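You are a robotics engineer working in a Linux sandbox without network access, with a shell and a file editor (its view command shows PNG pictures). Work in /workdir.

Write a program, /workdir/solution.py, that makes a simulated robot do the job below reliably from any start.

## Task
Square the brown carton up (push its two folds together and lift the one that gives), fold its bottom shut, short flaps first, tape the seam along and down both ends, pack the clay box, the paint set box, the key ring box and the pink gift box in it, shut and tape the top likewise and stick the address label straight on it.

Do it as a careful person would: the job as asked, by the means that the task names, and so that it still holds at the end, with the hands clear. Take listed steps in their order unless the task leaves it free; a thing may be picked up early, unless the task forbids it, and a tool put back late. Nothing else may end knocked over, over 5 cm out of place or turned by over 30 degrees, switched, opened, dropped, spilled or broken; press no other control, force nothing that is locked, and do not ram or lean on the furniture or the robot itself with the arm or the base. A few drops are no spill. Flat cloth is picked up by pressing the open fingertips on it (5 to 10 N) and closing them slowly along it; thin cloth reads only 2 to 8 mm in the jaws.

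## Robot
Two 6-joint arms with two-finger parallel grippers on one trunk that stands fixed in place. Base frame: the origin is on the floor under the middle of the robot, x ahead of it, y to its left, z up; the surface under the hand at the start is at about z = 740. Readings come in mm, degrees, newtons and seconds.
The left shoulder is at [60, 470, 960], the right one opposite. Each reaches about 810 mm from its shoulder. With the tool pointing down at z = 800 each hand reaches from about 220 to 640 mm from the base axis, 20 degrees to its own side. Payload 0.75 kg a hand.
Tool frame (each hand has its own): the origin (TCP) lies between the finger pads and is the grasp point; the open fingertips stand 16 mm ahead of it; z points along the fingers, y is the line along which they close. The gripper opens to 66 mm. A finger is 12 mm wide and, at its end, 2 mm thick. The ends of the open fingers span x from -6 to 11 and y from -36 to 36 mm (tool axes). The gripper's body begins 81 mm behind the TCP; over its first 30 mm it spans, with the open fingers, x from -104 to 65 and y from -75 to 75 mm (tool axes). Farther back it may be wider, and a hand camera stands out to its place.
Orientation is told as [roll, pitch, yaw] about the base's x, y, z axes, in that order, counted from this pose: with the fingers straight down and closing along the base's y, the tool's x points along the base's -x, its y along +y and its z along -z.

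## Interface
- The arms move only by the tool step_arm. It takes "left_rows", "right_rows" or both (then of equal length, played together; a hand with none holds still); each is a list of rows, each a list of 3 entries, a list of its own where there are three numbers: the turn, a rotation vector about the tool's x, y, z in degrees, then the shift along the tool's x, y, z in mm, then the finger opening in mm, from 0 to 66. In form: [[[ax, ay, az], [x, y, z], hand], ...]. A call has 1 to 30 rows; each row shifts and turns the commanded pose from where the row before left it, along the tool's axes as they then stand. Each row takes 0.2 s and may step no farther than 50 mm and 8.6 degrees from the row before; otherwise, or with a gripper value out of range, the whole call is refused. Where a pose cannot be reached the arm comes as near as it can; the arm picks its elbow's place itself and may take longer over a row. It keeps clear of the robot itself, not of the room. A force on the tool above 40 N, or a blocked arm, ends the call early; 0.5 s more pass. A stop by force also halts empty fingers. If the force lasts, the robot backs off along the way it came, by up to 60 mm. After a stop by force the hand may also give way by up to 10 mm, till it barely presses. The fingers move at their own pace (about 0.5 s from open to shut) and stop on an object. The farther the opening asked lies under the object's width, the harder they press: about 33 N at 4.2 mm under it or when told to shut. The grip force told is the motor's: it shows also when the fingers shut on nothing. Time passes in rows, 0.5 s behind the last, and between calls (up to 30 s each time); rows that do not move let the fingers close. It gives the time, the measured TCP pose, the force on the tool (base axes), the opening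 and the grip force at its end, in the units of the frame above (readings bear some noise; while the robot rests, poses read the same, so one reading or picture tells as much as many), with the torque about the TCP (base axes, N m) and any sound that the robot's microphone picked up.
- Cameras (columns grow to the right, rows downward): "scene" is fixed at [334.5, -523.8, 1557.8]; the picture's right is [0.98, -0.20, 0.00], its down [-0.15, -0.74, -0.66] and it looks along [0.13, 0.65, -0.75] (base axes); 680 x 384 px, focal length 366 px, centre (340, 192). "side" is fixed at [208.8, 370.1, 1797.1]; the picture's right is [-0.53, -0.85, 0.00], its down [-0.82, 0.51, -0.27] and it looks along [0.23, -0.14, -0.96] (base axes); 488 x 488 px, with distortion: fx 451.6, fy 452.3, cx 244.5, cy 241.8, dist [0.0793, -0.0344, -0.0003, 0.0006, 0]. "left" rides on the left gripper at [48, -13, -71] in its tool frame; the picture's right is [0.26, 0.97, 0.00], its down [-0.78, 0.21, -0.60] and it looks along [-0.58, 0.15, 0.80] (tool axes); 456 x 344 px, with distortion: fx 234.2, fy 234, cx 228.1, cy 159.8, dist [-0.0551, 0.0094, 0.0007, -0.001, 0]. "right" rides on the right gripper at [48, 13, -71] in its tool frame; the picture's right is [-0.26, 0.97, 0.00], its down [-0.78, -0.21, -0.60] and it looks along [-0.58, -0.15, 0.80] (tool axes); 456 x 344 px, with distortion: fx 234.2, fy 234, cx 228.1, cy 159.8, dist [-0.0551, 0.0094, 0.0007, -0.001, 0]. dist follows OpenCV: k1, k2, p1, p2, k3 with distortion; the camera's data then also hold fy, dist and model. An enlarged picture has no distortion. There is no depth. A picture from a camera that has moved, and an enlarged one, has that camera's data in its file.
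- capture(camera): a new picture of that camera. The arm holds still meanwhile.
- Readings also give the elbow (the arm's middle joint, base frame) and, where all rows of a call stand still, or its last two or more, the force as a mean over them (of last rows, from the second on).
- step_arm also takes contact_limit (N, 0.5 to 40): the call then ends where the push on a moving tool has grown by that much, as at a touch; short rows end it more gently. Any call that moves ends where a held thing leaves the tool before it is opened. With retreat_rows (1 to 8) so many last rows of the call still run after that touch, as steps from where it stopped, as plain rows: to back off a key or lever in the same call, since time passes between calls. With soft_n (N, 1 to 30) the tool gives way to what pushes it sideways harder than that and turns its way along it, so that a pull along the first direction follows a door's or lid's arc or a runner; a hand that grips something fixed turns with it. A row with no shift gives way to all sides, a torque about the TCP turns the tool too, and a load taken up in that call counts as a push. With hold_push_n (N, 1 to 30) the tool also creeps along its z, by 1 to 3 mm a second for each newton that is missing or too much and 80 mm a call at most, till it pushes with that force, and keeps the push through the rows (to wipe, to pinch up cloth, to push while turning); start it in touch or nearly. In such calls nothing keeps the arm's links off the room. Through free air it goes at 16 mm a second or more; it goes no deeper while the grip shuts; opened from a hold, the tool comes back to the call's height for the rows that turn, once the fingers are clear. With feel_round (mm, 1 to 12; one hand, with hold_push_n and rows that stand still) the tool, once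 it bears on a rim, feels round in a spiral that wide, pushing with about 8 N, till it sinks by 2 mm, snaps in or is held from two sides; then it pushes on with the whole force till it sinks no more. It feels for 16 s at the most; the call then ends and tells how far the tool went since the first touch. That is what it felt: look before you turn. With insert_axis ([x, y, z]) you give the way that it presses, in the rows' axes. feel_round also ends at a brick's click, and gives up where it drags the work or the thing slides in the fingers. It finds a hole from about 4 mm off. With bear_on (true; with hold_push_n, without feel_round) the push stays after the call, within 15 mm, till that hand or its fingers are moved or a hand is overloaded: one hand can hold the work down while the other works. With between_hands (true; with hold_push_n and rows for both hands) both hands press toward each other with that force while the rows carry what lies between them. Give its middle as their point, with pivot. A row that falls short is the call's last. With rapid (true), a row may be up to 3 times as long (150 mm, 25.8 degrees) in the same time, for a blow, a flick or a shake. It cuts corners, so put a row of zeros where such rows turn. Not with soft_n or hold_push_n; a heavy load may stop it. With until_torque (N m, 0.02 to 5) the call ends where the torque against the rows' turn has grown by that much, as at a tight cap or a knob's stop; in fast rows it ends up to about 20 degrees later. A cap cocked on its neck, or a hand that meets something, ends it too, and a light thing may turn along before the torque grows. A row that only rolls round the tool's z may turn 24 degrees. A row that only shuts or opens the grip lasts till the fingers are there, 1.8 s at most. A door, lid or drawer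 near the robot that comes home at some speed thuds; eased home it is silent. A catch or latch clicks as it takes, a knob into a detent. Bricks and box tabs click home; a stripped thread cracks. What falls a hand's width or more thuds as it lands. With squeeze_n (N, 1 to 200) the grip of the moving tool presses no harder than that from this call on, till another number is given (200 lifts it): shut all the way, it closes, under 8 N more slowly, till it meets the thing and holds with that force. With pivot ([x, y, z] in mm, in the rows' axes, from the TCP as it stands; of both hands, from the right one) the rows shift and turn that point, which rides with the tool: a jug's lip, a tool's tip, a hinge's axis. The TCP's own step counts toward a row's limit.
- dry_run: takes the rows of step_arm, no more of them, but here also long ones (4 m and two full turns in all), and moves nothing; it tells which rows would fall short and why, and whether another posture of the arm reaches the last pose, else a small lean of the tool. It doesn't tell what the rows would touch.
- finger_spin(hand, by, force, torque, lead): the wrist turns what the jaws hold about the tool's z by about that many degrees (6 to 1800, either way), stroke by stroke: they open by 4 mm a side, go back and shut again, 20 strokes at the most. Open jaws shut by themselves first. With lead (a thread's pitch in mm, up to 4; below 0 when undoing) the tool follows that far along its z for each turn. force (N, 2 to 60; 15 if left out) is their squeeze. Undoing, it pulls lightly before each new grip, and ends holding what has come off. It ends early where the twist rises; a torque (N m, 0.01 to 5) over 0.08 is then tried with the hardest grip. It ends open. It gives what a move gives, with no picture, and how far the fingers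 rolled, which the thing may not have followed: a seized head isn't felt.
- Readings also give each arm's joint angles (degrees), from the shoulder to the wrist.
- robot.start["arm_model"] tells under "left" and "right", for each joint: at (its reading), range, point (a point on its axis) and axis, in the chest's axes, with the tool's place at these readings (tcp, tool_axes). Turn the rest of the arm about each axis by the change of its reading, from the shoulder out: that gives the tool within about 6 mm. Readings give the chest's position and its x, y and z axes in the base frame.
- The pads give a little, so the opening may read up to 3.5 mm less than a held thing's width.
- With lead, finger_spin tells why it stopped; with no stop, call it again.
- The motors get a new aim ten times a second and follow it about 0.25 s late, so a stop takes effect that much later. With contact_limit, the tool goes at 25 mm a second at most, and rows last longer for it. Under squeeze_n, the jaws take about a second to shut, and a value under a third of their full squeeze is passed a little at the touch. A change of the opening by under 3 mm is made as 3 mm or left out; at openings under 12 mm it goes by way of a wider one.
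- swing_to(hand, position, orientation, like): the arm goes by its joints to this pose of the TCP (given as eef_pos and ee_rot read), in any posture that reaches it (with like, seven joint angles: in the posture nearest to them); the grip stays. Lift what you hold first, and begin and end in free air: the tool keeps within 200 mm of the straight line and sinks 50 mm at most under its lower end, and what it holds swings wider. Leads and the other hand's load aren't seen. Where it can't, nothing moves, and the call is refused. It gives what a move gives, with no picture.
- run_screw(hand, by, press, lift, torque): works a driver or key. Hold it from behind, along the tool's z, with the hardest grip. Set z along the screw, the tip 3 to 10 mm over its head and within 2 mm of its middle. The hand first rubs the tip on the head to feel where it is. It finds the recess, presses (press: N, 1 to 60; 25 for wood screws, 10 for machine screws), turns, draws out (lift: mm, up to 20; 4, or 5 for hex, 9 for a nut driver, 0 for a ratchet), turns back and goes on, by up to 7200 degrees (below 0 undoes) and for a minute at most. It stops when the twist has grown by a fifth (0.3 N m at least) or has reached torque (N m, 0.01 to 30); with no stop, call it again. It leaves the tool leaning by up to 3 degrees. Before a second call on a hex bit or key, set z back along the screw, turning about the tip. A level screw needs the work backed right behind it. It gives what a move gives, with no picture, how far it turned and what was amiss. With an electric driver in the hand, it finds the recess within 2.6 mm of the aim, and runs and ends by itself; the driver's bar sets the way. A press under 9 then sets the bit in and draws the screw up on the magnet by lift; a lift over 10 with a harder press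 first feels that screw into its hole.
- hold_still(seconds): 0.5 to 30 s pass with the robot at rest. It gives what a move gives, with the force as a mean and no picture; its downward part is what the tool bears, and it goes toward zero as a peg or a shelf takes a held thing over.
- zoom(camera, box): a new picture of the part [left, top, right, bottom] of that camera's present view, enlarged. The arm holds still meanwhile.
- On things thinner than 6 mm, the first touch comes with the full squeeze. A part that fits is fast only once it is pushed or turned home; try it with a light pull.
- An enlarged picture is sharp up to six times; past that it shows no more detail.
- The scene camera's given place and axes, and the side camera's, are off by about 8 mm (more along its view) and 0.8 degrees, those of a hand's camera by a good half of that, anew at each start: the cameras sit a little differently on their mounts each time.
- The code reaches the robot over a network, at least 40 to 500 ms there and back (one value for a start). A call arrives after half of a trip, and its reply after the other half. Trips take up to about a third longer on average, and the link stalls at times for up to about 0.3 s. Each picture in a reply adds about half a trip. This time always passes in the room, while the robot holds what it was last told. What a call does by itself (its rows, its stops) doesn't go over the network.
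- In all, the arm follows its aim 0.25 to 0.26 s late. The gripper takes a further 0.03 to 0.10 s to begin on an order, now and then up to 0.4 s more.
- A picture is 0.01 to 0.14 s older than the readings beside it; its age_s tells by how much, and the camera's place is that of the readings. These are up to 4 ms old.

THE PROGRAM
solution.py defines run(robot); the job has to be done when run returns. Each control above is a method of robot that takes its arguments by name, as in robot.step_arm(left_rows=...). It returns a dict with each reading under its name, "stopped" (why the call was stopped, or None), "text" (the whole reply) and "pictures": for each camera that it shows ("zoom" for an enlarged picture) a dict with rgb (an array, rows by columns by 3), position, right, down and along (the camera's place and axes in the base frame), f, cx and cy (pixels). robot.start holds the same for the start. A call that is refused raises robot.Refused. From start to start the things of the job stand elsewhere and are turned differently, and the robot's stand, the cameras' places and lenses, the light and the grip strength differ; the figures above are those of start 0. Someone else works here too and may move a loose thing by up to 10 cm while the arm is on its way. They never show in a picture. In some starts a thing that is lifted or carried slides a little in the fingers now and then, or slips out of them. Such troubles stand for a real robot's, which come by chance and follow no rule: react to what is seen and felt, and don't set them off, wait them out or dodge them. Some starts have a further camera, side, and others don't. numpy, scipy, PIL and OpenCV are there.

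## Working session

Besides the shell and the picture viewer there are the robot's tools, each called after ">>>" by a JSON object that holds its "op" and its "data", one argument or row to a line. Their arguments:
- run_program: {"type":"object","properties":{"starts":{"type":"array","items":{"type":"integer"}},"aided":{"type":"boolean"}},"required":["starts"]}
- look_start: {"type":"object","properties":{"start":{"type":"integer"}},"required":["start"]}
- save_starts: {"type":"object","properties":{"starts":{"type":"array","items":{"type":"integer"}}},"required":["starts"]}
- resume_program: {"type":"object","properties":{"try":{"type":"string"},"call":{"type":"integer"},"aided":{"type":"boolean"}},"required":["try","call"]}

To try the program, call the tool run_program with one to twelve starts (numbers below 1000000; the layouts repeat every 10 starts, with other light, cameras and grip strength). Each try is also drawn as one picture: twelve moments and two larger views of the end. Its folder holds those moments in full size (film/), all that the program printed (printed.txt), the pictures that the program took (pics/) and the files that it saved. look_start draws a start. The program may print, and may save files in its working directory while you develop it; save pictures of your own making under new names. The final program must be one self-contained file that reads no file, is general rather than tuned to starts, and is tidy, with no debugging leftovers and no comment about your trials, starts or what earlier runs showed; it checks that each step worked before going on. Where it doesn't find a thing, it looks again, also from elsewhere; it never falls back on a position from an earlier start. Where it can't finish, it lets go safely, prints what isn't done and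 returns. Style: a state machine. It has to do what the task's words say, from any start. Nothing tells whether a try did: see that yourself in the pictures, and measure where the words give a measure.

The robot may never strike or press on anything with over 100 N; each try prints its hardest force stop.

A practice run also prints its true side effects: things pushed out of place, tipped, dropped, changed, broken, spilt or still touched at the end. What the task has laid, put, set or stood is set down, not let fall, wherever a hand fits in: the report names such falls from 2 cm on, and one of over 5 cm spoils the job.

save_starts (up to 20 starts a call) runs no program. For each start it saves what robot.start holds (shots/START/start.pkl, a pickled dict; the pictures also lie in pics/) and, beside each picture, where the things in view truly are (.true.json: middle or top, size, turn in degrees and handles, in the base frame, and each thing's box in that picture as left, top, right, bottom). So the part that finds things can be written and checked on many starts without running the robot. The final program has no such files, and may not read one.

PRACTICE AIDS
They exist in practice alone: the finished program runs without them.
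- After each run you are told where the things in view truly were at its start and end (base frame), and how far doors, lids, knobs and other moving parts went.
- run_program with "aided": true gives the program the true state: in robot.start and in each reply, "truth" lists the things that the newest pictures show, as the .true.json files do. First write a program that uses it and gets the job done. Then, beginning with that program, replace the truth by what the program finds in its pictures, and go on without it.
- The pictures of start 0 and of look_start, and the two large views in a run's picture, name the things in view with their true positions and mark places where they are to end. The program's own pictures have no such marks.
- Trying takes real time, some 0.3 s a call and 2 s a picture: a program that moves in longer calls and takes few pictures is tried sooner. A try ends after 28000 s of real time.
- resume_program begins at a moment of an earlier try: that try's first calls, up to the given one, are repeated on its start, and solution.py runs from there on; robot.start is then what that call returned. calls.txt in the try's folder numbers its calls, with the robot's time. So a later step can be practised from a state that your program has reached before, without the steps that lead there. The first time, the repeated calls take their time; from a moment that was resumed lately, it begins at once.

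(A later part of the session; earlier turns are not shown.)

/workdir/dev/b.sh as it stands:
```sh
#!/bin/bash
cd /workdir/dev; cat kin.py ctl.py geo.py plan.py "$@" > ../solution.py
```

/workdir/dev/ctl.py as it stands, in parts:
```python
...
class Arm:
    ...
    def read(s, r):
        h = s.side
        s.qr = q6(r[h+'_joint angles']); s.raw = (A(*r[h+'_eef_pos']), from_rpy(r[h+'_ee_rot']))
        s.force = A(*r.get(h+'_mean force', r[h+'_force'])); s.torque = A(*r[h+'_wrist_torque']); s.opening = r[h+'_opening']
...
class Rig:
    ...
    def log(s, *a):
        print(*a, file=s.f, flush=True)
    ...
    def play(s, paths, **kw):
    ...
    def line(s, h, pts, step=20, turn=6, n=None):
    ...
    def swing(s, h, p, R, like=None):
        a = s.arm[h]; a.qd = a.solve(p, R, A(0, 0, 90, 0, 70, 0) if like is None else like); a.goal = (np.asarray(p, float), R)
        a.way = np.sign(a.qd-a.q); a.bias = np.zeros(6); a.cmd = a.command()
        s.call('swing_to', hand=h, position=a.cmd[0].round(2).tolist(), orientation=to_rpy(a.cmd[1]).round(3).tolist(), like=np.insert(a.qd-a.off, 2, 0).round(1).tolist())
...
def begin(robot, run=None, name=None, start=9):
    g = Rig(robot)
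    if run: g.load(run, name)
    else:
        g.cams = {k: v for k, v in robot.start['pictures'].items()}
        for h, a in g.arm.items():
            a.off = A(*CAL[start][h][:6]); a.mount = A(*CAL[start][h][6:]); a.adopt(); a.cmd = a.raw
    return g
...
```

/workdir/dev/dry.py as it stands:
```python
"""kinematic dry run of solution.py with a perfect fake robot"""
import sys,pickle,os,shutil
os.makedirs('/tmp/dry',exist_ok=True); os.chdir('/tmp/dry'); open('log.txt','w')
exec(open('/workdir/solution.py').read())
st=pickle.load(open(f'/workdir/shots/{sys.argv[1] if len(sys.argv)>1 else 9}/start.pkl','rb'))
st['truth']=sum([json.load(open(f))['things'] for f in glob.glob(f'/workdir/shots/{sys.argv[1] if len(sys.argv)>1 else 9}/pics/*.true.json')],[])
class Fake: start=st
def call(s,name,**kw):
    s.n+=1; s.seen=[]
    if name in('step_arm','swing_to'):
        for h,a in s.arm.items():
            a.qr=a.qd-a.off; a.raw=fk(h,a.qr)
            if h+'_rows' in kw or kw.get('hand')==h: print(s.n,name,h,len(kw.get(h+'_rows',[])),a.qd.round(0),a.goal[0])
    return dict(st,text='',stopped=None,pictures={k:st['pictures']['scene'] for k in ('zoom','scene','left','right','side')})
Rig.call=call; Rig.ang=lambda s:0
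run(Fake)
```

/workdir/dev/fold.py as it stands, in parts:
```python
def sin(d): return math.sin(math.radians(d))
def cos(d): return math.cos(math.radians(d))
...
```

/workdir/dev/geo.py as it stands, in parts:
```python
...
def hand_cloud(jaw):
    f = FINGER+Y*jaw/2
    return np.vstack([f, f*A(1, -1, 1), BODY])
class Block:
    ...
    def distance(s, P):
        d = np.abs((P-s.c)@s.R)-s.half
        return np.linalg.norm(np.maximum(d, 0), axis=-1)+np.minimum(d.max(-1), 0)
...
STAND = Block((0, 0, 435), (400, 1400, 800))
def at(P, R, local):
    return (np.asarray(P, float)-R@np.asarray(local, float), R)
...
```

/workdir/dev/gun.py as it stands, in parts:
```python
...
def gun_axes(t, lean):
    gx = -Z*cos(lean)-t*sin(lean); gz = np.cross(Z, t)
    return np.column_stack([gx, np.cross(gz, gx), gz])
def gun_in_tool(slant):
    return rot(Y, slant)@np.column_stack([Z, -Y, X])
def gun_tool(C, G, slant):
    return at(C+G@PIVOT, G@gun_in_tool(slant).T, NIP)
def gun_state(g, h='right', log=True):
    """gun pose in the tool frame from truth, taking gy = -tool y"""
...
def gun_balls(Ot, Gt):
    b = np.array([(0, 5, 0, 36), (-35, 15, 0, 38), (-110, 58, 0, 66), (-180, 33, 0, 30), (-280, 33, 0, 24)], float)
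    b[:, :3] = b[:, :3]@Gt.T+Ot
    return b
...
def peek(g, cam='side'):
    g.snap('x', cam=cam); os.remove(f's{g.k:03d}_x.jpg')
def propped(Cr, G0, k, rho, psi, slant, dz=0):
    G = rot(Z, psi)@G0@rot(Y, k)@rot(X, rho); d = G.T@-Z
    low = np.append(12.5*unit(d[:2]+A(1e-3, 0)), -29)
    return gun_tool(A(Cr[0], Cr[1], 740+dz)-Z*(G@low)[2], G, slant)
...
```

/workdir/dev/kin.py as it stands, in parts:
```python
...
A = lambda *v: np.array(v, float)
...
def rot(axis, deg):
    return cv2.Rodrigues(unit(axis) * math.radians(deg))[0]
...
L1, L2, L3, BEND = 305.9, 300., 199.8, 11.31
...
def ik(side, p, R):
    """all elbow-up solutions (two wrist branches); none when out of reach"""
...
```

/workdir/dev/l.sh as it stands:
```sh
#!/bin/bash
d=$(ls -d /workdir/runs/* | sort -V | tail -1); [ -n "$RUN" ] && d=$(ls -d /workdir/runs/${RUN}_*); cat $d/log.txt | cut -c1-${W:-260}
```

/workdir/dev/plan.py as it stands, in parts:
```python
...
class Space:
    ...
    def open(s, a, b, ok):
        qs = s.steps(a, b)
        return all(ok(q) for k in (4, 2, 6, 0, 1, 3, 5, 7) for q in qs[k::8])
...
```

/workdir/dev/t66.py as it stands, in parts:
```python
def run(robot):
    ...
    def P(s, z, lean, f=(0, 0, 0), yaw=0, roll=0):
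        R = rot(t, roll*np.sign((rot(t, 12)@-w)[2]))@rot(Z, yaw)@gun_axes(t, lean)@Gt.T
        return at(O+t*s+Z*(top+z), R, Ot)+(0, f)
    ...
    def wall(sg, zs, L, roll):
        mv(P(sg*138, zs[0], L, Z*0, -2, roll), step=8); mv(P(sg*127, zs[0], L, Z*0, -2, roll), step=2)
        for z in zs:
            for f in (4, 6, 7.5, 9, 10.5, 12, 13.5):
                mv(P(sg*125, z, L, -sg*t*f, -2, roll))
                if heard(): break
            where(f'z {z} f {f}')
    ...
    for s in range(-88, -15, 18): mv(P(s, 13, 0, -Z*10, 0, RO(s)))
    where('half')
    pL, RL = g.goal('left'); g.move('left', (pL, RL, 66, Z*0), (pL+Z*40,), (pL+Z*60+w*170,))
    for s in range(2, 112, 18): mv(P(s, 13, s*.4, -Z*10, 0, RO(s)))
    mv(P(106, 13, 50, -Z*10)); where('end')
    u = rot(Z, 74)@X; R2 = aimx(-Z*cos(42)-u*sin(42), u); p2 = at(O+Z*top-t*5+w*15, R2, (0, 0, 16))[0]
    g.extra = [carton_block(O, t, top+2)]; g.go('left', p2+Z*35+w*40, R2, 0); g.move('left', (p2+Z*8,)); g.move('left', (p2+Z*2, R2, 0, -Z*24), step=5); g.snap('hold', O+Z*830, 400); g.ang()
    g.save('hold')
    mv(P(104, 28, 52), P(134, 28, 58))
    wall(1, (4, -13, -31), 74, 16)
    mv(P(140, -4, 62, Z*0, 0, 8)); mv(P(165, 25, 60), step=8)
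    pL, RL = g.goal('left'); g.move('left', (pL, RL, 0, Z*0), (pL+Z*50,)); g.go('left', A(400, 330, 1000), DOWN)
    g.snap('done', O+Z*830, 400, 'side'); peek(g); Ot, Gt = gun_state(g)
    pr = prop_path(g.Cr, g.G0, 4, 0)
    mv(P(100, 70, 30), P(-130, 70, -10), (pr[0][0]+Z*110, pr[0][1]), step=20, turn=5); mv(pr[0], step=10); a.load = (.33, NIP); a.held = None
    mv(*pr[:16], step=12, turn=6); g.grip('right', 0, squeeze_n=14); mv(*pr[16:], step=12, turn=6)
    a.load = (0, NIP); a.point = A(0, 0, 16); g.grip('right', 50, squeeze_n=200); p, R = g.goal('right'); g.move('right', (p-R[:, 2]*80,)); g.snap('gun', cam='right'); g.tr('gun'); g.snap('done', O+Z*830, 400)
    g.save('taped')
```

```bash
cd /workdir/dev; python3 - <<'E'
s=open('t66.py').read()
s=s.replace("Z*0, -2, roll","Z*0, 1+3*sg, roll").replace("-sg*t*f, -2, roll","-sg*t*f, 1+3*sg, roll").replace("74, 16)","74, 14)")
s=s.replace("P(134, 28, 58))","P(134, 28, 58, Z*0, 4, 4))").replace("P(140, -4, 62, Z*0, 0, 8)","P(140, -4, 62, Z*0, 4, 8)").replace("P(165, 25, 60)","P(175, 35, 50, Z*0, 6)")
open('t66.py','w').write(s)
E
./b.sh fold.py gun.py tt.py t66.py; DRY=1 python3 dry.py 9 2>&1 | cut -c1-140 | tail -45 | uniq -f 5
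```

```text
464 step_arm right 8 [ 74.  22.  84. -69.  38.  51.] [ 331.6   73.  1045.9]
465 step_arm right 8 [ 80.  27.  80. -75.  45.  52.] [ 298.2   97.1 1036. ]
466 step_arm right 7 [ 85.  33.  74. -78.  52.  49.] [ 267.1  121.6 1023.1]
467 step_arm right 3 [ 87.  37.  72. -81.  56.  47.] [ 257.3  129.7 1010.4]
469 step_arm left 12 [ 35.  48.  56.  44.  66. -86.] [475.1  21.2 891.5]
470 step_arm left 3 [ 39.  50.  59.  45.  61. -86.] [449.4  -9.4 864.5]
471 step_arm left 5 [ 39.  50.  59.  45.  60. -86.] [449.4  -9.4 858.5]
CKPT hold 472
473 step_arm right 10 [ 91.  42.  62. -77.  59.  33.] [ 219.7  159.8 1005.7]
474 step_arm right 11 [ 93.  58.  44. -73.  65.  13.] [199.2 189.6 933.9]
475 step_arm right 6 [ 92.  56.  49. -74.  63.  15.] [207.6 182.5 933.9]
476 step_arm right 1 [ 92.  55.  50. -75.  63.  15.] [209.2 181.3 933.9]
484 step_arm right 3 [ 92.  57.  50. -76.  63.  18.] [209.2 181.3 916.9]
492 step_arm right 3 [ 92.  59.  50. -77.  62.  20.] [209.2 181.3 898.9]
500 step_arm right 11 [ 91.  50.  55. -75.  60.  28.] [212.9 174.9 962.3]
501 step_arm right 10 [ 92.  39.  63. -77.  57.  40.] [ 195.6  163.7 1032.4]
502 step_arm left 8 [ 39.  47.  56.  43.  65. -81.] [449.4  -9.4 908.5]
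503 step_arm left 16 [22.  3. 98. -0. 79. 22.] [ 400.  330. 1000.]
506 step_arm right 30 [ 16.  17.  81.  57.  44. -67.] [ 581.9 -204.1 1093.4]
507 step_arm right 12 [ -14.   15.   88.   58.   71. -124.] [ 552.7 -425.6 1053.1]
508 step_arm right 11 [ -14.   23.   99.   65.   62. -142.] [ 552.7 -425.6  943.1]
509 step_arm right 26 [  13.   16.  115.   -3.   46. -146.] [ 429.8 -391.8  836.3]
511 step_arm right 10 [   9.   23.  123.   -2.   30. -160.] [ 407.9 -420.5  762. ]
513 step_arm right 4 [   9.   10.  122.   -2.   44. -161.] [ 402.4 -419.6  841.8]
CKPT taped 515
```

>>> {"op": "resume_program", "data": {
  "try": "runs/079_start9",
  "call": 420,
  "aided": true
}}

```text
start 9: the program ran to its end; ended at 820 s after 88 calls; force stops 2, the hardest at 40 N; side effects: key ring box was let fall 5 cm into its place; picture: runs/080_start9/film.png
truly, at the start (base frame, mm): brown carton middle [430.0, 100.0, 742.0], turned -90.0 degrees; clay box middle [344.0, 476.0, 765.0], turned 67.0 degrees; brown carton inside top [385.0, 100.0, 818.0], turned -90.0 degrees; paint set box middle [415.0, 441.0, 763.0], turned 60.0 degrees; key ring box middle [487.0, 406.0, 761.0], turned 70.0 degrees; pink gift box middle [559.0, 371.0, 767.0], turned 57.0 degrees; address label middle [469.0, -250.0, 815.0], turned -90.0 degrees; brown carton back bottom flap middle [341.0, -50.0, 751.0], turned to 0.0 degrees (shut 90.0, open 0.0); brown carton back wall middle [430.0, -50.0, 751.0], turned to 178.0 degrees (shut 90.0, open 0.0); brown carton front bottom flap middle [341.0, 100.0, 742.0], turned to 0.0 degrees (shut 90.0, open 0.0); brown carton left bottom flap middle [345.0, 135.0, 748.0], turned to 0.0 degrees (shut 90.0, open 0.0); order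 ware board middle [449.0, 419.0, 744.0], turned 64.0 degrees; brown carton left wall middle [430.0, 135.0, 748.0], turned to 2.0 degrees (shut 90.0, open 0.0); door lever middle [89.0, 671.0, 1021.0], turned to -0.0 degrees (shut 0.0, open 40.0); brown carton back top flap middle [519.0, -50.0, 751.0], turned to 0.0 degrees (shut 90.0, open 0.0); brown carton front top flap middle [519.0, 100.0, 742.0], turned to 0.0 degrees (shut 90.0, open 0.0)
truly, at the end (base frame, mm): brown carton middle [260.0, 50.0, 793.0], turned 140.0 degrees; clay box middle [325.0, 138.0, 763.0], turned -39.0 degrees; brown carton inside top [309.0, 109.0, 748.0], turned 140.0 degrees; paint set box middle [379.0, 484.0, 763.0], turned 66.0 degrees; key ring box middle [291.0, 89.0, 756.0], turned 141.0 degrees; pink gift box middle [325.0, 140.0, 797.0], turned -40.0 degrees; address label middle [469.0, -250.0, 815.0], turned -90.0 degrees; red tape gun middle [473.0, -411.0, 769.0], turned -9.0 degrees; label feeder middle [495.0, -250.0, 777.0], turned -90.0 degrees; brown carton back top flap middle [334.0, 150.0, 868.0], turned to 48.9 degrees (shut 90.0, open 0.0); brown carton back wall middle [353.0, 172.0, 792.0], turned to 92.6 degrees (shut 90.0, open 0.0); order ware board middle [449.0, 419.0, 744.0], turned 64.0 degrees; brown carton right top flap middle [250.0, 159.0, 833.0], turned to 99.7 degrees (shut 90.0, open 0.0); brown carton right wall middle [220.0, 182.0, 792.0], turned to 87.4 degrees (shut 90.0, open 0.0); brown carton front top flap middle [272.0, 65.0, 876.0], turned to 30.5 degrees (shut 90.0, open 0.0); brown carton left top flap middle [362.0, 62.0, 833.0], turned to 99.6 degrees (shut 90.0, open 0.0)
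truly, parts that move: brown carton back bottom flap turns from 90 (shut) to 0 (open) degrees: 0 at the start, 0 to 90.1 on the way, 90 at the end; brown carton back wall turns from 90 (shut) to 0 (open) degrees: 178 at the start, 92.6 to 178 on the way, 92.6 at the end; brown carton front bottom flap turns from 90 (shut) to 0 (open) degrees: 0 at the start, 0 to 90.2 on the way, 89.9 at the end; brown carton left bottom flap turns from 90 (shut) to 0 (open) degrees: 0 at the start, 0 to 89.9 on the way, 89.7 at the end; brown carton left wall turns from 90 (shut) to 0 (open) degrees: 2 at the start, 2 to 87.4 on the way, 87.4 at the end; door lever turns from 0 (shut) to 40 (open) degrees: -0 at the start, -0 to -0 on the way, -0 at the end; brown carton back top flap turns from 90 (shut) to 0 (open) degrees: 0 at the start, -51.9 to 90.6 on the way, 48.9 at the end; brown carton front top flap turns from 90 (shut) to 0 (open) degrees: 0 at the start, -58.3 to 90.6 on the way, 30.5 at the end
CKPT hold 465
CKPT taped 508
```

```bash
cd /workdir/dev; W=200 ./l.sh; python3 mos.py 3 480 's0*.jpg'
```

```text
    gun slant 61.2 inplane -0.1 pivot in gun [-192.3   33.3  -14.5] open 21.9 roller [ 553.8 -117.8  872.3] seen
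  NOTE 427 heard: rip
428 z -44 f 9 roller s -125.8 w -1.9 z -66.1 lean -49.1 err [ 4.9  1.5 -6.5] [386.0, -89.0, 792.0] 22.2
  NOTE 433 heard: rip
434 z -27 f 10.5 roller s -126.2 w -2.1 z -57.1 lean -46.6 err [ 9.3  2.2 -7.4] [386.0, -89.0, 792.0] 22.6
  NOTE 439 heard: snap, rip
440 z -9 f 10.5 roller s -126.8 w 0.5 z -38.9 lean -46.3 err [10.1  4.6 -5.5] [386.0, -89.0, 792.0] 22.6
  STOPPED 441 stopped in row 7 (right hand): the force on the tool passed its limit at 40 N (the readings are from after the stop); the commanded pose is now the measured one
    gun slant 60.3 inplane 6.0 pivot in gun [-192.8   33.9  -15. ] open 22.6 roller [ 537.4 -123.1  796.8] seen
  STOPPED 444 stopped in row 5 (right hand): the force on the tool passed its limit at 40 N (the readings are from after the stop); the commanded pose is now the measured one
  NOTE 444 heard: snap
  NOTE 447 heard: rip
451 half roller s -125.3 w -5.2 z -5.3 lean 17.5 err [-47.8  -0.1 -16.2] [381.0, -89.0, 792.0] 27.0
461 end roller s 68.2 w 50.7 z 10.1 lean 51.5 err [-32.2  15.3  -1.6] [260.0, 52.0, 792.0] 22.4
  go left 3 room 28 21 cpu 0.0 [ 35.3  48.2  56.4  43.6  66.4 -85.6]
    T [260.0, 52.0, 792.0] yaw 141.0 tilt 90 Btf=70 Bw=92 ftf=44 lbf=89 ltf=99 lw=87 rtf=99 rw=87
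CKPT hold 465
476 z 4 f 13.5 roller s 86.5 w 24.3 z 26.8 lean 73.9 err [-29.4  16.9  24. ] [265.0, 57.0, 792.0] 22.2
484 z -13 f 13.5 roller s 79.8 w 25.3 z 28.6 lean 80.0 err [-30.   18.5  19.3] [263.0, 51.0, 792.0] 23.6
492 z -31 f 13.5 roller s 78.1 w 27.9 z 26.7 lean 81.8 err [-30.3  20.7  28.6] [261.0, 50.0, 792.0] 24.1
  NOTE 494 heard: snap
  go left 2 room 46 123 cpu 0.0 [22.4  2.5 98.5 -0.  79.  22.4]
    gun slant 53.7 inplane 3.7 pivot in gun [-198.8   34.5  -23.8] open 21.3 roller [320.8  94.2 883.1] seen
    T red tape gun {'centre': [473.0, -411.0, 769.0], 'yaw': -9.0, 'tilt': 0, 'foot_top_z': [740.0, 798.0], 'handles': [[378.0, -414.0, 769.0]]}
CKPT taped 508
/workdir/runs/080_start9 5 (842, 1440, 3)
```

View /workdir/pics/m.png

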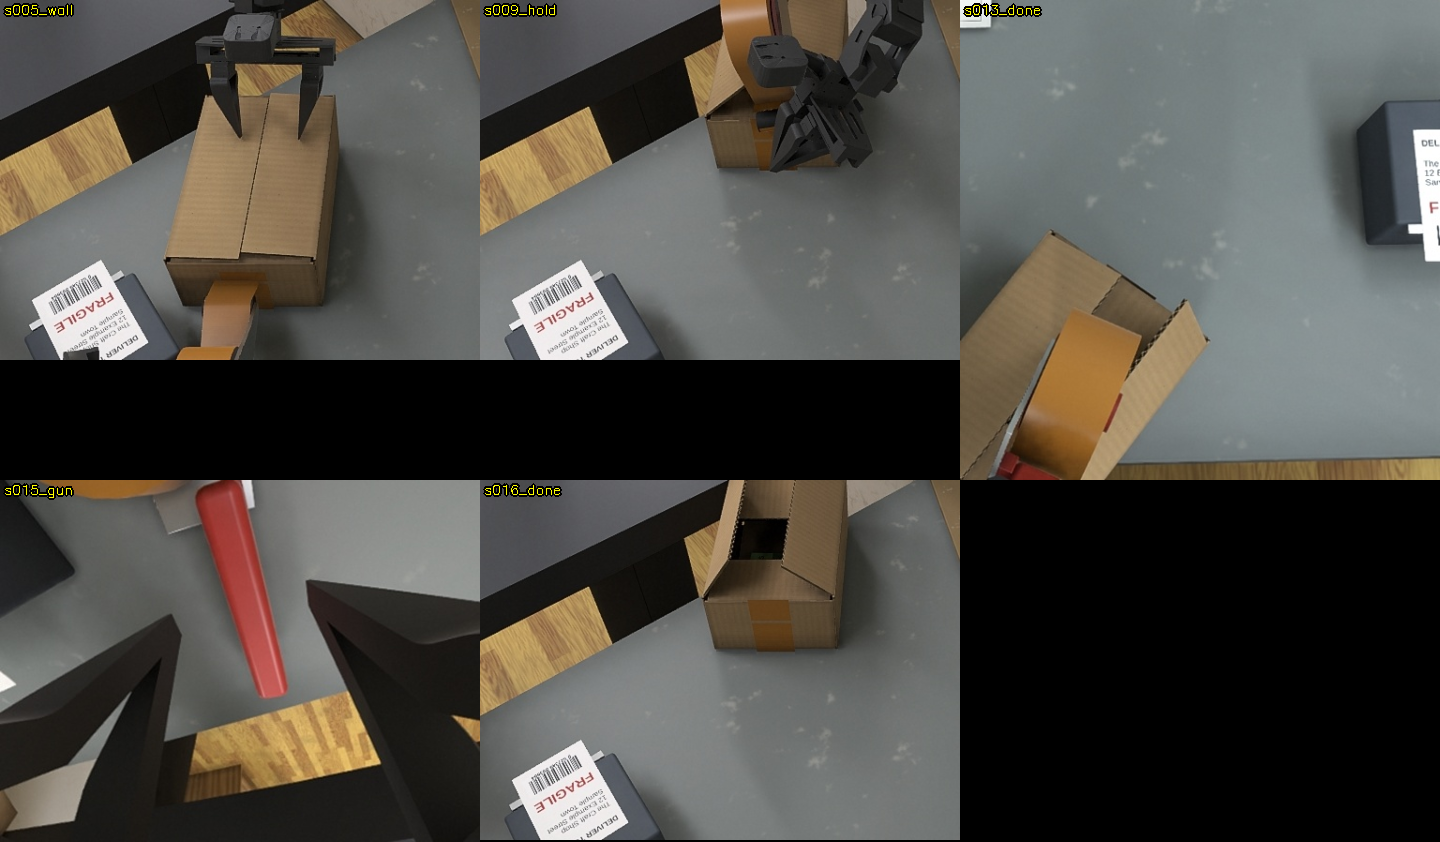

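```bash
cd /workdir/dev; cat > t67.py <<'E'
def run(robot):
    g = begin(robot, '079', 'ready'); a = g.arm['right']
    O, t = A(433, -28, 0), rot(Z, 140)@X; w = np.cross(t, Z); top = 844.6
    peek(g); Ot, Gt = gun_state(g); a.point = Ot; a.held = gun_balls(Ot, Gt)
    def P(s, z, lean, f=(0, 0, 0), yaw=0, roll=0):
        R = rot(t, roll*np.sign((rot(t, 12)@-w)[2]))@rot(Z, yaw)@gun_axes(t, lean)@Gt.T
        return at(O+t*s+Z*(top+z), R, Ot)+(0, f)
    D = []
    def mv(*x, chunk=3, **kw):
        rows = g.line('right', x, **kw)
        for i in range(0, len(rows), chunk):
            ok = g.play({'right': rows[i:i+chunk]})
            D.append(dict(q=a.q, qd=a.qd, way=a.way.copy(), F=a.force, T=a.torque, push=a.push, load=a.load, ok=ok))
            g.log(g.n, a.q, 'way', a.way, 'F', a.force, round(np.linalg.norm(a.force)), 'T', a.torque*10, 'lag', (a.q-a.qd)*10)
            if not ok: g.swing('right', *rows[i][:2], like=a.q)
    for turn in (1.2, 2.5):
        g.log('turn', turn)
        mv(P(-145, -20, -54, yaw=-2), step=8, turn=2.5, chunk=8)
        mv(P(-145, 26, -25), P(-145, 30, -10), step=turn*2.4, turn=turn, chunk=6)
    pickle.dump(D, open('D.pkl', 'wb'))
E
./b.sh fold.py gun.py tt.py t67.py; DRY=1 python3 dry.py 9 2>&1 | cut -c1-140 | tail -3
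```

```text
443 step_arm right 6 [ 14.  33.  68.  66.  48. -55.] [ 636.5 -188.4 1035.7]
444 step_arm right 6 [ 18.  27.  74.  62.  41. -57.] [ 615.  -170.4 1052.4]
445 step_arm right 4 [ 21.  24.  77.  57.  37. -58.] [ 600.8 -158.4 1063.5]
```

>>> {"op": "resume_program", "data": {
  "try": "runs/079_start9",
  "call": 420,
  "aided": true
}}

```text
start 9: the program ran to its end; ended at 738 s after 28 calls; force stops 5, the hardest at 40 N; side effects: carton back top is still touched; carton front top is still touched; ca gun is still touched; key ring box was let fall 5 cm into its place; picture: runs/081_start9/film.png
truly, at the start (base frame, mm): brown carton middle [430.0, 100.0, 742.0], turned -90.0 degrees; clay box middle [344.0, 476.0, 765.0], turned 67.0 degrees; brown carton inside top [385.0, 100.0, 818.0], turned -90.0 degrees; paint set box middle [415.0, 441.0, 763.0], turned 60.0 degrees; key ring box middle [487.0, 406.0, 761.0], turned 70.0 degrees; pink gift box middle [559.0, 371.0, 767.0], turned 57.0 degrees; address label middle [469.0, -250.0, 815.0], turned -90.0 degrees; brown carton back bottom flap middle [341.0, -50.0, 751.0], turned to 0.0 degrees (shut 90.0, open 0.0); brown carton back wall middle [430.0, -50.0, 751.0], turned to 178.0 degrees (shut 90.0, open 0.0); brown carton front bottom flap middle [341.0, 100.0, 742.0], turned to 0.0 degrees (shut 90.0, open 0.0); brown carton left bottom flap middle [345.0, 135.0, 748.0], turned to 0.0 degrees (shut 90.0, open 0.0); order ware board middle [449.0, 419.0, 744.0], turned 64.0 degrees; brown carton left wall middle [430.0, 135.0, 748.0], turned to 2.0 degrees (shut 90.0, open 0.0); door lever middle [89.0, 671.0, 1021.0], turned to -0.0 degrees (shut 0.0, open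 40.0); brown carton back top flap middle [519.0, -50.0, 751.0], turned to 0.0 degrees (shut 90.0, open 0.0); brown carton front top flap middle [519.0, 100.0, 742.0], turned to 0.0 degrees (shut 90.0, open 0.0)
truly, at the end (base frame, mm): brown carton middle [387.0, -90.0, 792.0], turned 140.0 degrees; paint set box middle [379.0, 484.0, 763.0], turned 66.0 degrees; address label middle [469.0, -250.0, 815.0], turned -90.0 degrees; brown carton right top flap middle [377.0, 20.0, 833.0], turned to 100.0 degrees (shut 90.0, open 0.0); brown carton back top flap middle [456.0, 4.0, 852.0], turned to 76.6 degrees (shut 90.0, open 0.0); brown carton front top flap middle [411.0, -61.0, 848.0], turned to 81.9 degrees (shut 90.0, open 0.0); red tape gun middle [601.0, -167.0, 918.0], turned 146.0 degrees; brown carton right wall middle [347.0, 43.0, 792.0], turned to 87.4 degrees (shut 90.0, open 0.0); brown carton back wall middle [480.0, 32.0, 792.0], turned to 92.6 degrees (shut 90.0, open 0.0); brown carton left top flap middle [489.0, -77.0, 832.0], turned to 100.0 degrees (shut 90.0, open 0.0); brown carton left wall middle [519.0, -100.0, 792.0], turned to 87.4 degrees (shut 90.0, open 0.0); label feeder middle [495.0, -250.0, 777.0], turned -90.0 degrees; order ware board middle [449.0, 419.0, 744.0], turned 64.0 degrees
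truly, parts that move: brown carton back bottom flap turns from 90 (shut) to 0 (open) degrees: 0 at the start, 0 to 0 on the way, 0 at the end; brown carton back wall turns from 90 (shut) to 0 (open) degrees: 178 at the start, 92.6 to 178 on the way, 92.6 at the end; brown carton front bottom flap turns from 90 (shut) to 0 (open) degrees: 0 at the start, 0 to 0 on the way, 0 at the end; brown carton left bottom flap turns from 90 (shut) to 0 (open) degrees: 0 at the start, 0 to 0 on the way, 0 at the end; brown carton left wall turns from 90 (shut) to 0 (open) degrees: 2 at the start, 2 to 87.4 on the way, 87.4 at the end; door lever turns from 0 (shut) to 40 (open) degrees: -0 at the start, -0 to -0 on the way, -0 at the end; brown carton back top flap turns from 90 (shut) to 0 (open) degrees: 0 at the start, 0 to 90.5 on the way, 76.6 at the end; brown carton front top flap turns from 90 (shut) to 0 (open) degrees: 0 at the start, 0 to 90.6 on the way, 81.9 at the end
```

```bash
cd /workdir/dev; W=200 ./l.sh
```

```text
    gun slant 61.2 inplane -0.1 pivot in gun [-192.3   33.3  -14.5] open 21.9 roller [ 553.8 -117.8  872.3] seen
turn 1.2
422 [ 11.1  39.1  67.4  73.7  51.3 -57.6] way [-1.  1. -1.  1.  1.  1.] F [-13.8  -3.2  -1.9] 14 T [-2.5 -2.3 -1.6] lag [  3.3   0.8  -4.4 -11.3  -0.4   0.4]
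423 [  7.3  50.3  59.2  78.8  59.1 -52.2] way [-1.  1. -1.  1.  1.  1.] F [-14.8  -3.   -1.6] 15 T [-2.8 -2.2 -0.5] lag [ 2.5  1.4 -6.9 -9.4  0.3 -2.4]
424 [  5.7  56.7  53.2  80.4  63.1 -47.5] way [-1.  1. -1.  1.  1.  1.] F [-14.2  -1.3  -0.5] 14 T [-3.2 -2.5 -0.6] lag [  2.9   0.1  -6.5 -10.1   2.3   0.1]
  STOPPED 425 stopped in row 6 (right hand): the force on the tool passed its limit at 40 N (the readings are from after the stop); the commanded pose is now the measured one
425 [  6.2  56.6  55.6  79.6  61.6 -50.5] way [0. 0. 0. 0. 0. 0.] F [ 2.7  0.5 -2.2] 4 T [-1.  -1.3  0.8] lag [0. 0. 0. 0. 0. 0.]
  STOPPED 427 stopped in row 3 (right hand): the force on the tool passed its limit at 40 N (the readings are from after the stop); the commanded pose is now the measured one
427 [  6.   56.4  56.9  80.1  61.3 -51.3] way [0. 0. 0. 0. 0. 0.] F [-12.8  -1.5  -1.7] 13 T [-0.9 -1.9 -2.4] lag [0. 0. 0. 0. 0. 0.]
  STOPPED 428 stopped (right hand): the force on the tool passed its limit at 40 N (the readings are from after the stop); the commanded pose is now the measured one
  STOPPED 429 stopped in row 6 (right hand): the force on the tool passed its limit at 40 N (the readings are from after the stop); the commanded pose is now the measured one
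429 [  7.3  54.6  61.   77.4  58.1 -54.6] way [0. 0. 0. 0. 0. 0.] F [-11.1  -1.2   0.9] 11 T [-0.8 -1.8 -1.6] lag [0. 0. 0. 0. 0. 0.]
  STOPPED 430 stopped (right hand): the force on the tool passed its limit at 40 N (the readings are from after the stop); the commanded pose is now the measured one
431 [  9.   50.8  64.5  73.9  55.1 -55. ] way [ 1. -1.  1. -1. -1. -1.] F [ 18.7   2.6 -10.9] 22 T [ 1.  -0.7  0.9] lag [ -2.6  72.9   7.5 -11.5  -4.1 -17. ]
432 [ 10.2  48.   66.2  72.4  53.2 -56.2] way [ 1. -1.  1. -1. -1. -1.] F [ 19.1   2.2 -10.5] 22 T [ 1.4 -0.9  1.1] lag [ -1.4  73.4  10.5  -5.3  -5.1 -23.2]
433 [ 11.3  45.5  67.5  70.4  51.5 -56.5] way [ 1. -1.  1. -1. -1. -1.] F [17.   2.9 -9.9] 20 T [ 0.9 -0.2  1. ] lag [ -1.7  75.1  10.8  -1.6  -4.6 -23.7]
434 [ 12.6  42.9  68.5  67.8  50.  -56.3] way [ 1.  -1.   1.  -1.  -1.  -0.2] F [ 12.1   1.9 -10.9] 16 T [1.4 0.2 1.1] lag [ -0.4  74.2  13.2  -1.1  -3.  -22.5]
435 [ 13.7  40.4  69.   64.9  48.3 -55.4] way [ 1. -1.  1. -1. -1.  1.] F [19.8  3.6 -9.4] 22 T [ 1.3 -0.1  1.5] lag [ -1.6  72.7  11.6  -0.6  -4.3 -17.6]
436 [ 15.8  37.3  72.   62.9  44.9 -57. ] way [ 1. -1.  1. -1. -1. -1.] F [16.8  5.2 -8.4] 19 T [1.2 0.7 1. ] lag [ -1.1  74.   10.4   2.   -1.8 -16.8]
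437 [ 17.9  34.2  75.   60.5  41.  -58.2] way [ 1. -1.  1. -1. -1. -1.] F [16.2  5.8 -7.2] 19 T [1.1 1.  1. ] lag [ -1.8  72.9  11.4   5.3  -4.1 -18.3]
438 [ 20.   31.5  77.4  57.8  37.6 -58.8] way [ 1. -1.  1. -1. -1. -1.] F [15.9  5.5 -7.4] 18 T [1.5 1.2 1.5] lag [ -3.8  73.4  11.3  11.7  -1.5 -21.1]
439 [ 20.4  30.8  78.   57.7  36.6 -59.3] way [ 1.  -1.   1.  -1.  -1.  -0.7] F [17.   6.  -6.7] 19 T [0.7 1.1 1.4] lag [ -3.7  70.8  14.6  17.   -5.5 -26.4]
turn 2.5
440 [ 14.7  38.8  75.   68.9  44.7 -61.4] way [-1.   1.  -1.   1.   1.  -0.9] F [-11.9  -3.9  -2.2] 13 T [-1.7 -2.4 -0.9] lag [ -0.4  64.5  14.2  -2.4  -5.6 -19.2]
441 [  9.5  49.8  67.2  75.4  53.8 -57.8] way [-1.  1. -1.  1.  1.  1.] F [-13.5  -2.5  -0.4] 14 T [-2.3 -2.8 -0.8] lag [ -1.3  65.6   7.5 -14.2  -3.9 -16.5]
442 [  4.3  61.8  53.7  82.2  62.8 -45.9] way [-1.  1. -1.  1.  1.  1.] F [-9.6 -3.2 12.7] 16 T [ 3.6  3.1 -0.7] lag [-11.1  51.1  -1.5   7.9  -0.7  16.1]
443 [  6.6  56.   59.7  77.9  59.  -51.7] way [ 1. -1.  1. -1. -1. -1.] F [16.7  1.3 -5.2] 18 T [2.4 0.5 1.7] lag [-7.3 65.8 -1.7 -5.7 -0.3 -4.6]
444 [  9.3  50.3  65.   74.2  54.8 -55.7] way [ 1. -1.  1. -1. -1. -1.] F [ 19.2   3.1 -11.1] 22 T [ 1.  -0.4  1.5] lag [ -1.5  73.    9.7  -4.9  -3.9 -22.8]
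445 [ 11.6  44.5  68.2  69.8  50.9 -56.4] way [ 1. -1.  1. -1. -1. -1.] F [ 14.6   4.  -10.7] 19 T [ 0.8 -1.  -0.2] lag [ -1.7  71.8  15.3  -0.9  -6.2 -22.6]
446 [ 14.7  39.1  70.9  65.1  46.6 -56.7] way [ 1. -1.  1. -1. -1. -1.] F [18.7  5.  -8.4] 21 T [1.  0.6 1. ] lag [  1.3  71.3  18.8   8.9  -8.5 -24. ]
447 [ 18.9  32.9  76.   59.4  39.6 -58.5] way [ 1. -1.  1. -1. -1. -1.] F [16.5  5.4 -7. ] 19 T [1.5 1.1 1.2] lag [ -2.3  72.9  10.8   8.9  -1.1 -18.8]
448 [ 20.7  30.9  78.   57.2  36.6 -58.4] way [ 1.  -1.   1.  -1.  -1.  -0.7] F [13.6  4.9 -8.4] 17 T [1.7 1.4 0.8] lag [ -0.7  71.8  14.6  12.   -5.5 -17.4]
```

```bash
cd /workdir/dev
cat > s8.py <<'E'
exec(open('kin.py').read()); exec(open('ctl.py').read()); exec(open('geo.py').read()); exec(open('plan.py').read()); exec(open('fold.py').read()); exec(open('gun.py').read())
def gun_cloud():
    a=np.radians(np.arange(0,360,20)); c=np.column_stack([np.cos(a),np.sin(a),0*a])
    return np.vstack([c*55+A(-110.5,58,z) for z in(-27,25)]+[np.linspace((-295,y,z),(-175,y,z),6) for y in(22,45) for z in(-17,17)]+[c*12+A(0,0,z) for z in (-29,27)])
GC=gun_cloud()
def ev(O,az,top,s,z,lean,yaw,roll,slant,dx=0,br=-1):
    t=rot(Z,az)@X; w=np.cross(t,Z)
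    G=rot(t,roll*np.sign((rot(t,12)@-w)[2]))@rot(Z,yaw)@gun_axes(t,lean); C=A(O[0]+dx,O[1],top+z)+t*s
    p,R=gun_tool(C,G,slant); qs=ik('right',p,R)
    if not qs: return 'x'
    q=qs[br<0]; P=np.vstack([hand_cloud(22)@R.T+p,GC@G.T+C]); wr=p-R[:,2]*L3
    fd=Block((495+dx,-250,778),(120,118,76))
    return f'q {q.round(0)} wz {wr[2]:.0f} stand {STAND.distance(P).min():.0f} table {P[:,2].min()-740:.0f} feeder {fd.distance(P).min():.0f}'
if __name__=='__main__':
  for sl in (86,78):
    for dx in (0,50):
      print('slant',sl,'dx',dx)
      O,az=(430,-35),141
      for top in (844.6,918.5):
        print(' start ',ev(O,az,top,-125,-49,-54,-2,0,sl,dx))
        for s,l in((-106,0),(0,0),(30,10),(106,45)): print(' top',s,ev(O,az,top,s,12,l,0,0,sl,dx))
        for ro in ((14,22,30) if top<900 else (0,10)): print(' fin',ro,ev(O,az,top,125,-45,72,3,ro,sl,dx))
E
python3 s8.py
```

```text
slant 86 dx 0
 start  q [ 10.  52.  81. -54. -55.  90.] wz 891 stand 294 table 19 feeder 15
 top -106 q [ 29.  19. 103. -41. -35.  34.] wz 1065 stand 260 table 105 feeder 71
 top 0 q [ 44.  15. 110. -14. -31.  11.] wz 1065 stand 205 table 105 feeder 133
 top 30 q [ 54.  14. 110.   7. -30. -16.] wz 1068 stand 182 table 105 feeder 156
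 top 106 q [ 81.  27.  98.  51. -44. -84.] wz 1028 stand 117 table 105 feeder 220
 fin 14 q [  87.   46.   83.   65.  -40. -120.] wz 942 stand -3 table 41 feeder 233
 fin 22 q [  86.   46.   77.   82.  -32. -138.] wz 964 stand 6 table 38 feeder 233
 fin 30 q [  84.   48.   69.  107.  -30. -163.] wz 984 stand 15 table 35 feeder 234
 start  q [ 10.  43.  83. -59. -51.  98.] wz 965 stand 302 table 93 feeder 37
 top -106 q [ 29.  13.  97. -57. -26.  53.] wz 1139 stand 301 table 178 feeder 122
 top 0 q [ 44.   8. 103. -23. -19.  21.] wz 1139 stand 224 table 178 feeder 168
 top 30 q [ 54.   8. 103.  12. -17. -21.] wz 1142 stand 203 table 179 feeder 187
 top 106 q [ 81.  20.  93.  62. -38. -99.] wz 1102 stand 152 table 179 feeder 243
 fin 0 q [  89.   39.   90.   53.  -52. -111.] wz 970 stand 53 table 122 feeder 239
 fin 10 q [  88.   37.   85.   68.  -40. -125.] wz 1003 stand 66 table 117 feeder 240
slant 86 dx 50
 start  q [  9.  60.  63. -61. -51. 101.] wz 891 stand 343 table 19 feeder 15
 top -106 q [ 26.  26.  91. -50. -33.  43.] wz 1065 stand 295 table 105 feeder 71
 top 0 q [ 39.  21. 100. -25. -29.  21.] wz 1065 stand 239 table 105 feeder 133
 top 30 q [ 48.  19. 102.  -4. -28.  -6.] wz 1068 stand 213 table 105 feeder 156
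 top 106 q [ 74.  29.  95.  44. -39. -80.] wz 1028 stand 120 table 105 feeder 220
 fin 14 q [  81.   46.   81.   60.  -35. -118.] wz 942 stand -1 table 41 feeder 233
 fin 22 q [  80.   47.   75.   80.  -28. -138.] wz 964 stand 7 table 38 feeder 233
 fin 30 q [  79.   49.   66.  110.  -26. -169.] wz 984 stand 17 table 35 feeder 234
 start  q [  9.  52.  65. -67. -48. 109.] wz 965 stand 352 table 93 feeder 37
 top -106 q [ 26.  21.  84. -68. -27.  64.] wz 1139 stand 348 table 178 feeder 122
 top 0 q [ 39.  15.  94. -40. -19.  38.] wz 1139 stand 270 table 178 feeder 168
 top 30 q [ 48.  13.  96.  -8. -15.  -3.] wz 1142 stand 248 table 179 feeder 187
 top 106 q [ 74.  22.  90.  56. -32. -96.] wz 1102 stand 193 table 179 feeder 243
 fin 0 q [  83.   39.   89.   47.  -48. -107.] wz 970 stand 53 table 122 feeder 239
 fin 10 q [  82.   38.   83.   63.  -35. -123.] wz 1003 stand 66 table 117 feeder 240
slant 78 dx 0
 start  q [  9.  52.  76. -69. -55. 102.] wz 908 stand 300 table 19 feeder 15
 top -106 q [ 29.  17. 100. -58. -25.  51.] wz 1094 stand 285 table 105 feeder 71
 top 0 q [ 44.  13. 107. -22. -18.  20.] wz 1094 stand 205 table 105 feeder 133
 top 30 q [ 55.  12. 107.  19. -18. -27.] wz 1096 stand 182 table 105 feeder 156
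 top 106 q [  83.   27.   93.   68.  -43. -100.] wz 1048 stand 123 table 105 feeder 220
 fin 14 q [  89.   48.   76.   81.  -45. -134.] wz 950 stand 1 table 41 feeder 233
 fin 22 q [  88.   49.   69.   97.  -41. -152.] wz 972 stand 10 table 38 feeder 233
 fin 30 q [  86.   51.   60.  116.  -41. -172.] wz 990 stand 19 table 35 feeder 234
 start  q [  9.  44.  77. -74. -53. 111.] wz 982 stand 302 table 93 feeder 37
 top -106 q [ 29.  12.  92. -87. -21.  82.] wz 1168 stand 301 table 178 feeder 122
 top 0 q [ 44.   7.  99. -61.  -8.  59.] wz 1168 stand 224 table 178 feeder 168
 top 30 q [ 55.   7.  99.  56.  -7. -65.] wz 1170 stand 203 table 179 feeder 187
 top 106 q [  83.   21.   87.   81.  -40. -117.] wz 1122 stand 152 table 179 feeder 243
 fin 0 q [  91.   41.   84.   67.  -55. -122.] wz 979 stand 57 table 122 feeder 239
 fin 10 q [  90.   40.   78.   82.  -46. -138.] wz 1012 stand 70 table 117 feeder 240
slant 78 dx 50
 start  q [  8.  62.  56. -77. -52. 115.] wz 908 stand 350 table 19 feeder 15
 top -106 q [ 26.  25.  88. -71. -26.  63.] wz 1094 stand 318 table 105 feeder 71
 top 0 q [ 39.  19.  97. -41. -18.  37.] wz 1094 stand 255 table 105 feeder 133
 top 30 q [ 49.  17.  99.   0. -15. -11.] wz 1096 stand 231 table 105 feeder 156
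 top 106 q [ 76.  29.  90.  64. -38. -98.] wz 1048 stand 128 table 105 feeder 220
 fin 14 q [  84.   48.   75.   78.  -40. -134.] wz 950 stand 1 table 41 feeder 233
 fin 22 q [  82.   50.   67.   97.  -36. -154.] wz 972 stand 10 table 38 feeder 233
 fin 30 q [  81.   53.   58.  119.  -38. -177.] wz 990 stand 19 table 35 feeder 234
 start  q [  8.  54.  57. -82. -51. 124.] wz 982 stand 352 table 93 feeder 37
 top -106 q [ 26.  20.  80. -97. -25.  92.] wz 1168 stand 349 table 178 feeder 122
 top 0 q [ 39.  14.  89. -85. -12.  83.] wz 1168 stand 270 table 178 feeder 168
 top 30 q [ 49.  12.  91.   4.  -2. -14.] wz 1170 stand 248 table 179 feeder 187
 top 106 q [  76.   23.   84.   79.  -34. -117.] wz 1122 stand 194 table 179 feeder 243
 fin 0 q [  86.   41.   83.   62.  -50. -119.] wz 979 stand 57 table 122 feeder 239
 fin 10 q [  84.   40.   77.   79.  -41. -138.] wz 1012 stand 70 table 117 feeder 240
```

```bash
cd /workdir/dev; cat > s9.py <<'E'
exec(open('s8.py').read().split("if __name__")[0])
for dx in (0,50,-50):
  G0=rot(Z,-9); Cr=A(463+dx,-412,769)-G0@A(-141.5,50.5,0)
  for k,rho,psi in [(0,0,0),(10,0,0),(18,20,-5),(24,45,-12),(28,65,-18),(30,80,-22),(30,80,0)]:
    p,R=propped(Cr,G0,k,rho,psi,86); q=ik('right',p,R)[0]; G=R@gun_in_tool(86); P=hand_cloud(22)@R.T+p
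    print(dx,k,rho,psi,p,q.round(0),'gz.Z %.2f'%G[2,2],'table %.0f'%(P[:,2].min()-740), 'wrist',p-R[:,2]*L3)
E
python3 s9.py
```

```text
0 0 0 0 [ 407.9 -420.5  762. ] [   9.   23.  123.   -2.   30. -160.] gz.Z 1.00 table 6 wrist [ 394.2 -418.3  961.3]
0 10 0 0 [ 409.7 -420.8  797.6] [   7.   22.  115.    2.   49. -165.] gz.Z 0.98 table 41 wrist [ 430.3 -424.   996.3]
0 18 20 -5 [ 425.  -406.7  836.3] [  -2.   22.  110.   26.   61. -179.] gz.Z 0.89 table 76 wrist [ 451.8 -483.7 1018.7]
0 24 45 -12 [ 446.3 -396.3  864.5] [-11.  23. 112.  53.  66. 169.] gz.Z 0.65 table 103 wrist [ 437.4 -543.9  998.9]
0 28 65 -18 [ 462.6 -393.6  877.9] [-16.  26. 119.  78.  69. 157.] gz.Z 0.37 table 97 wrist [ 404.8 -566.9  958.9]
0 30 80 -22 [ 470.6 -394.5  881.5] [-17.  30. 125.  97.  75. 145.] gz.Z 0.15 table 79 wrist [ 374.  -565.4  918.5]
0 30 80 0 [ 446.1 -447.6  881.5] [-26.  37. 108.  69.  91. 153.] gz.Z 0.15 table 79 wrist [ 420.6 -642.3  918.5]
50 0 0 0 [ 457.9 -420.5  762. ] [   8.   29.  112.   -2.   35. -162.] gz.Z 1.00 table 6 wrist [ 444.2 -418.3  961.3]
50 10 0 0 [ 459.7 -420.8  797.6] [   6.   29.  102.    2.   55. -166.] gz.Z 0.98 table 41 wrist [ 480.3 -424.   996.3]
50 18 20 -5 [ 475.  -406.7  836.3] [  -2.   29.   97.   25.   66. -176.] gz.Z 0.89 table 76 wrist [ 501.8 -483.7 1018.7]
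50 24 45 -12 [ 496.3 -396.3  864.5] [-10.  30.  99.  52.  69. 175.] gz.Z 0.65 table 103 wrist [ 487.4 -543.9  998.9]
50 28 65 -18 [ 512.6 -393.6  877.9] [-14.  32. 107.  77.  69. 164.] gz.Z 0.37 table 97 wrist [ 454.8 -566.9  958.9]
50 30 80 -22 [ 520.6 -394.5  881.5] [-15.  34. 114.  97.  73. 152.] gz.Z 0.15 table 79 wrist [ 424.  -565.4  918.5]
50 30 80 0 [ 496.1 -447.6  881.5] [-23.  42.  96.  72.  92. 160.] gz.Z 0.15 table 79 wrist [ 470.6 -642.3  918.5]
-50 0 0 0 [ 357.9 -420.5  762. ] [  10.   18.  134.   -3.   24. -158.] gz.Z 1.00 table 6 wrist [ 344.2 -418.3  961.3]
-50 10 0 0 [ 359.7 -420.8  797.6] [   8.   16.  126.    3.   44. -165.] gz.Z 0.98 table 41 wrist [ 380.3 -424.   996.3]
-50 18 20 -5 [ 375.  -406.7  836.3] [ -2.  15. 121.  27.  56. 178.] gz.Z 0.89 table 76 wrist [ 401.8 -483.7 1018.7]
-50 24 45 -12 [ 396.3 -396.3  864.5] [-13.  17. 124.  54.  64. 164.] gz.Z 0.65 table 103 wrist [ 387.4 -543.9  998.9]
-50 28 65 -18 [ 412.6 -393.6  877.9] [-18.  21. 130.  78.  69. 151.] gz.Z 0.37 table 97 wrist [ 354.8 -566.9  958.9]
-50 30 80 -22 [ 420.6 -394.5  881.5] [-20.  26. 135.  96.  77. 138.] gz.Z 0.15 table 79 wrist [ 324.  -565.4  918.5]
-50 30 80 0 [ 396.1 -447.6  881.5] [-29.  32. 119.  66.  91. 146.] gz.Z 0.15 table 79 wrist [ 370.6 -642.3  918.5]
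```

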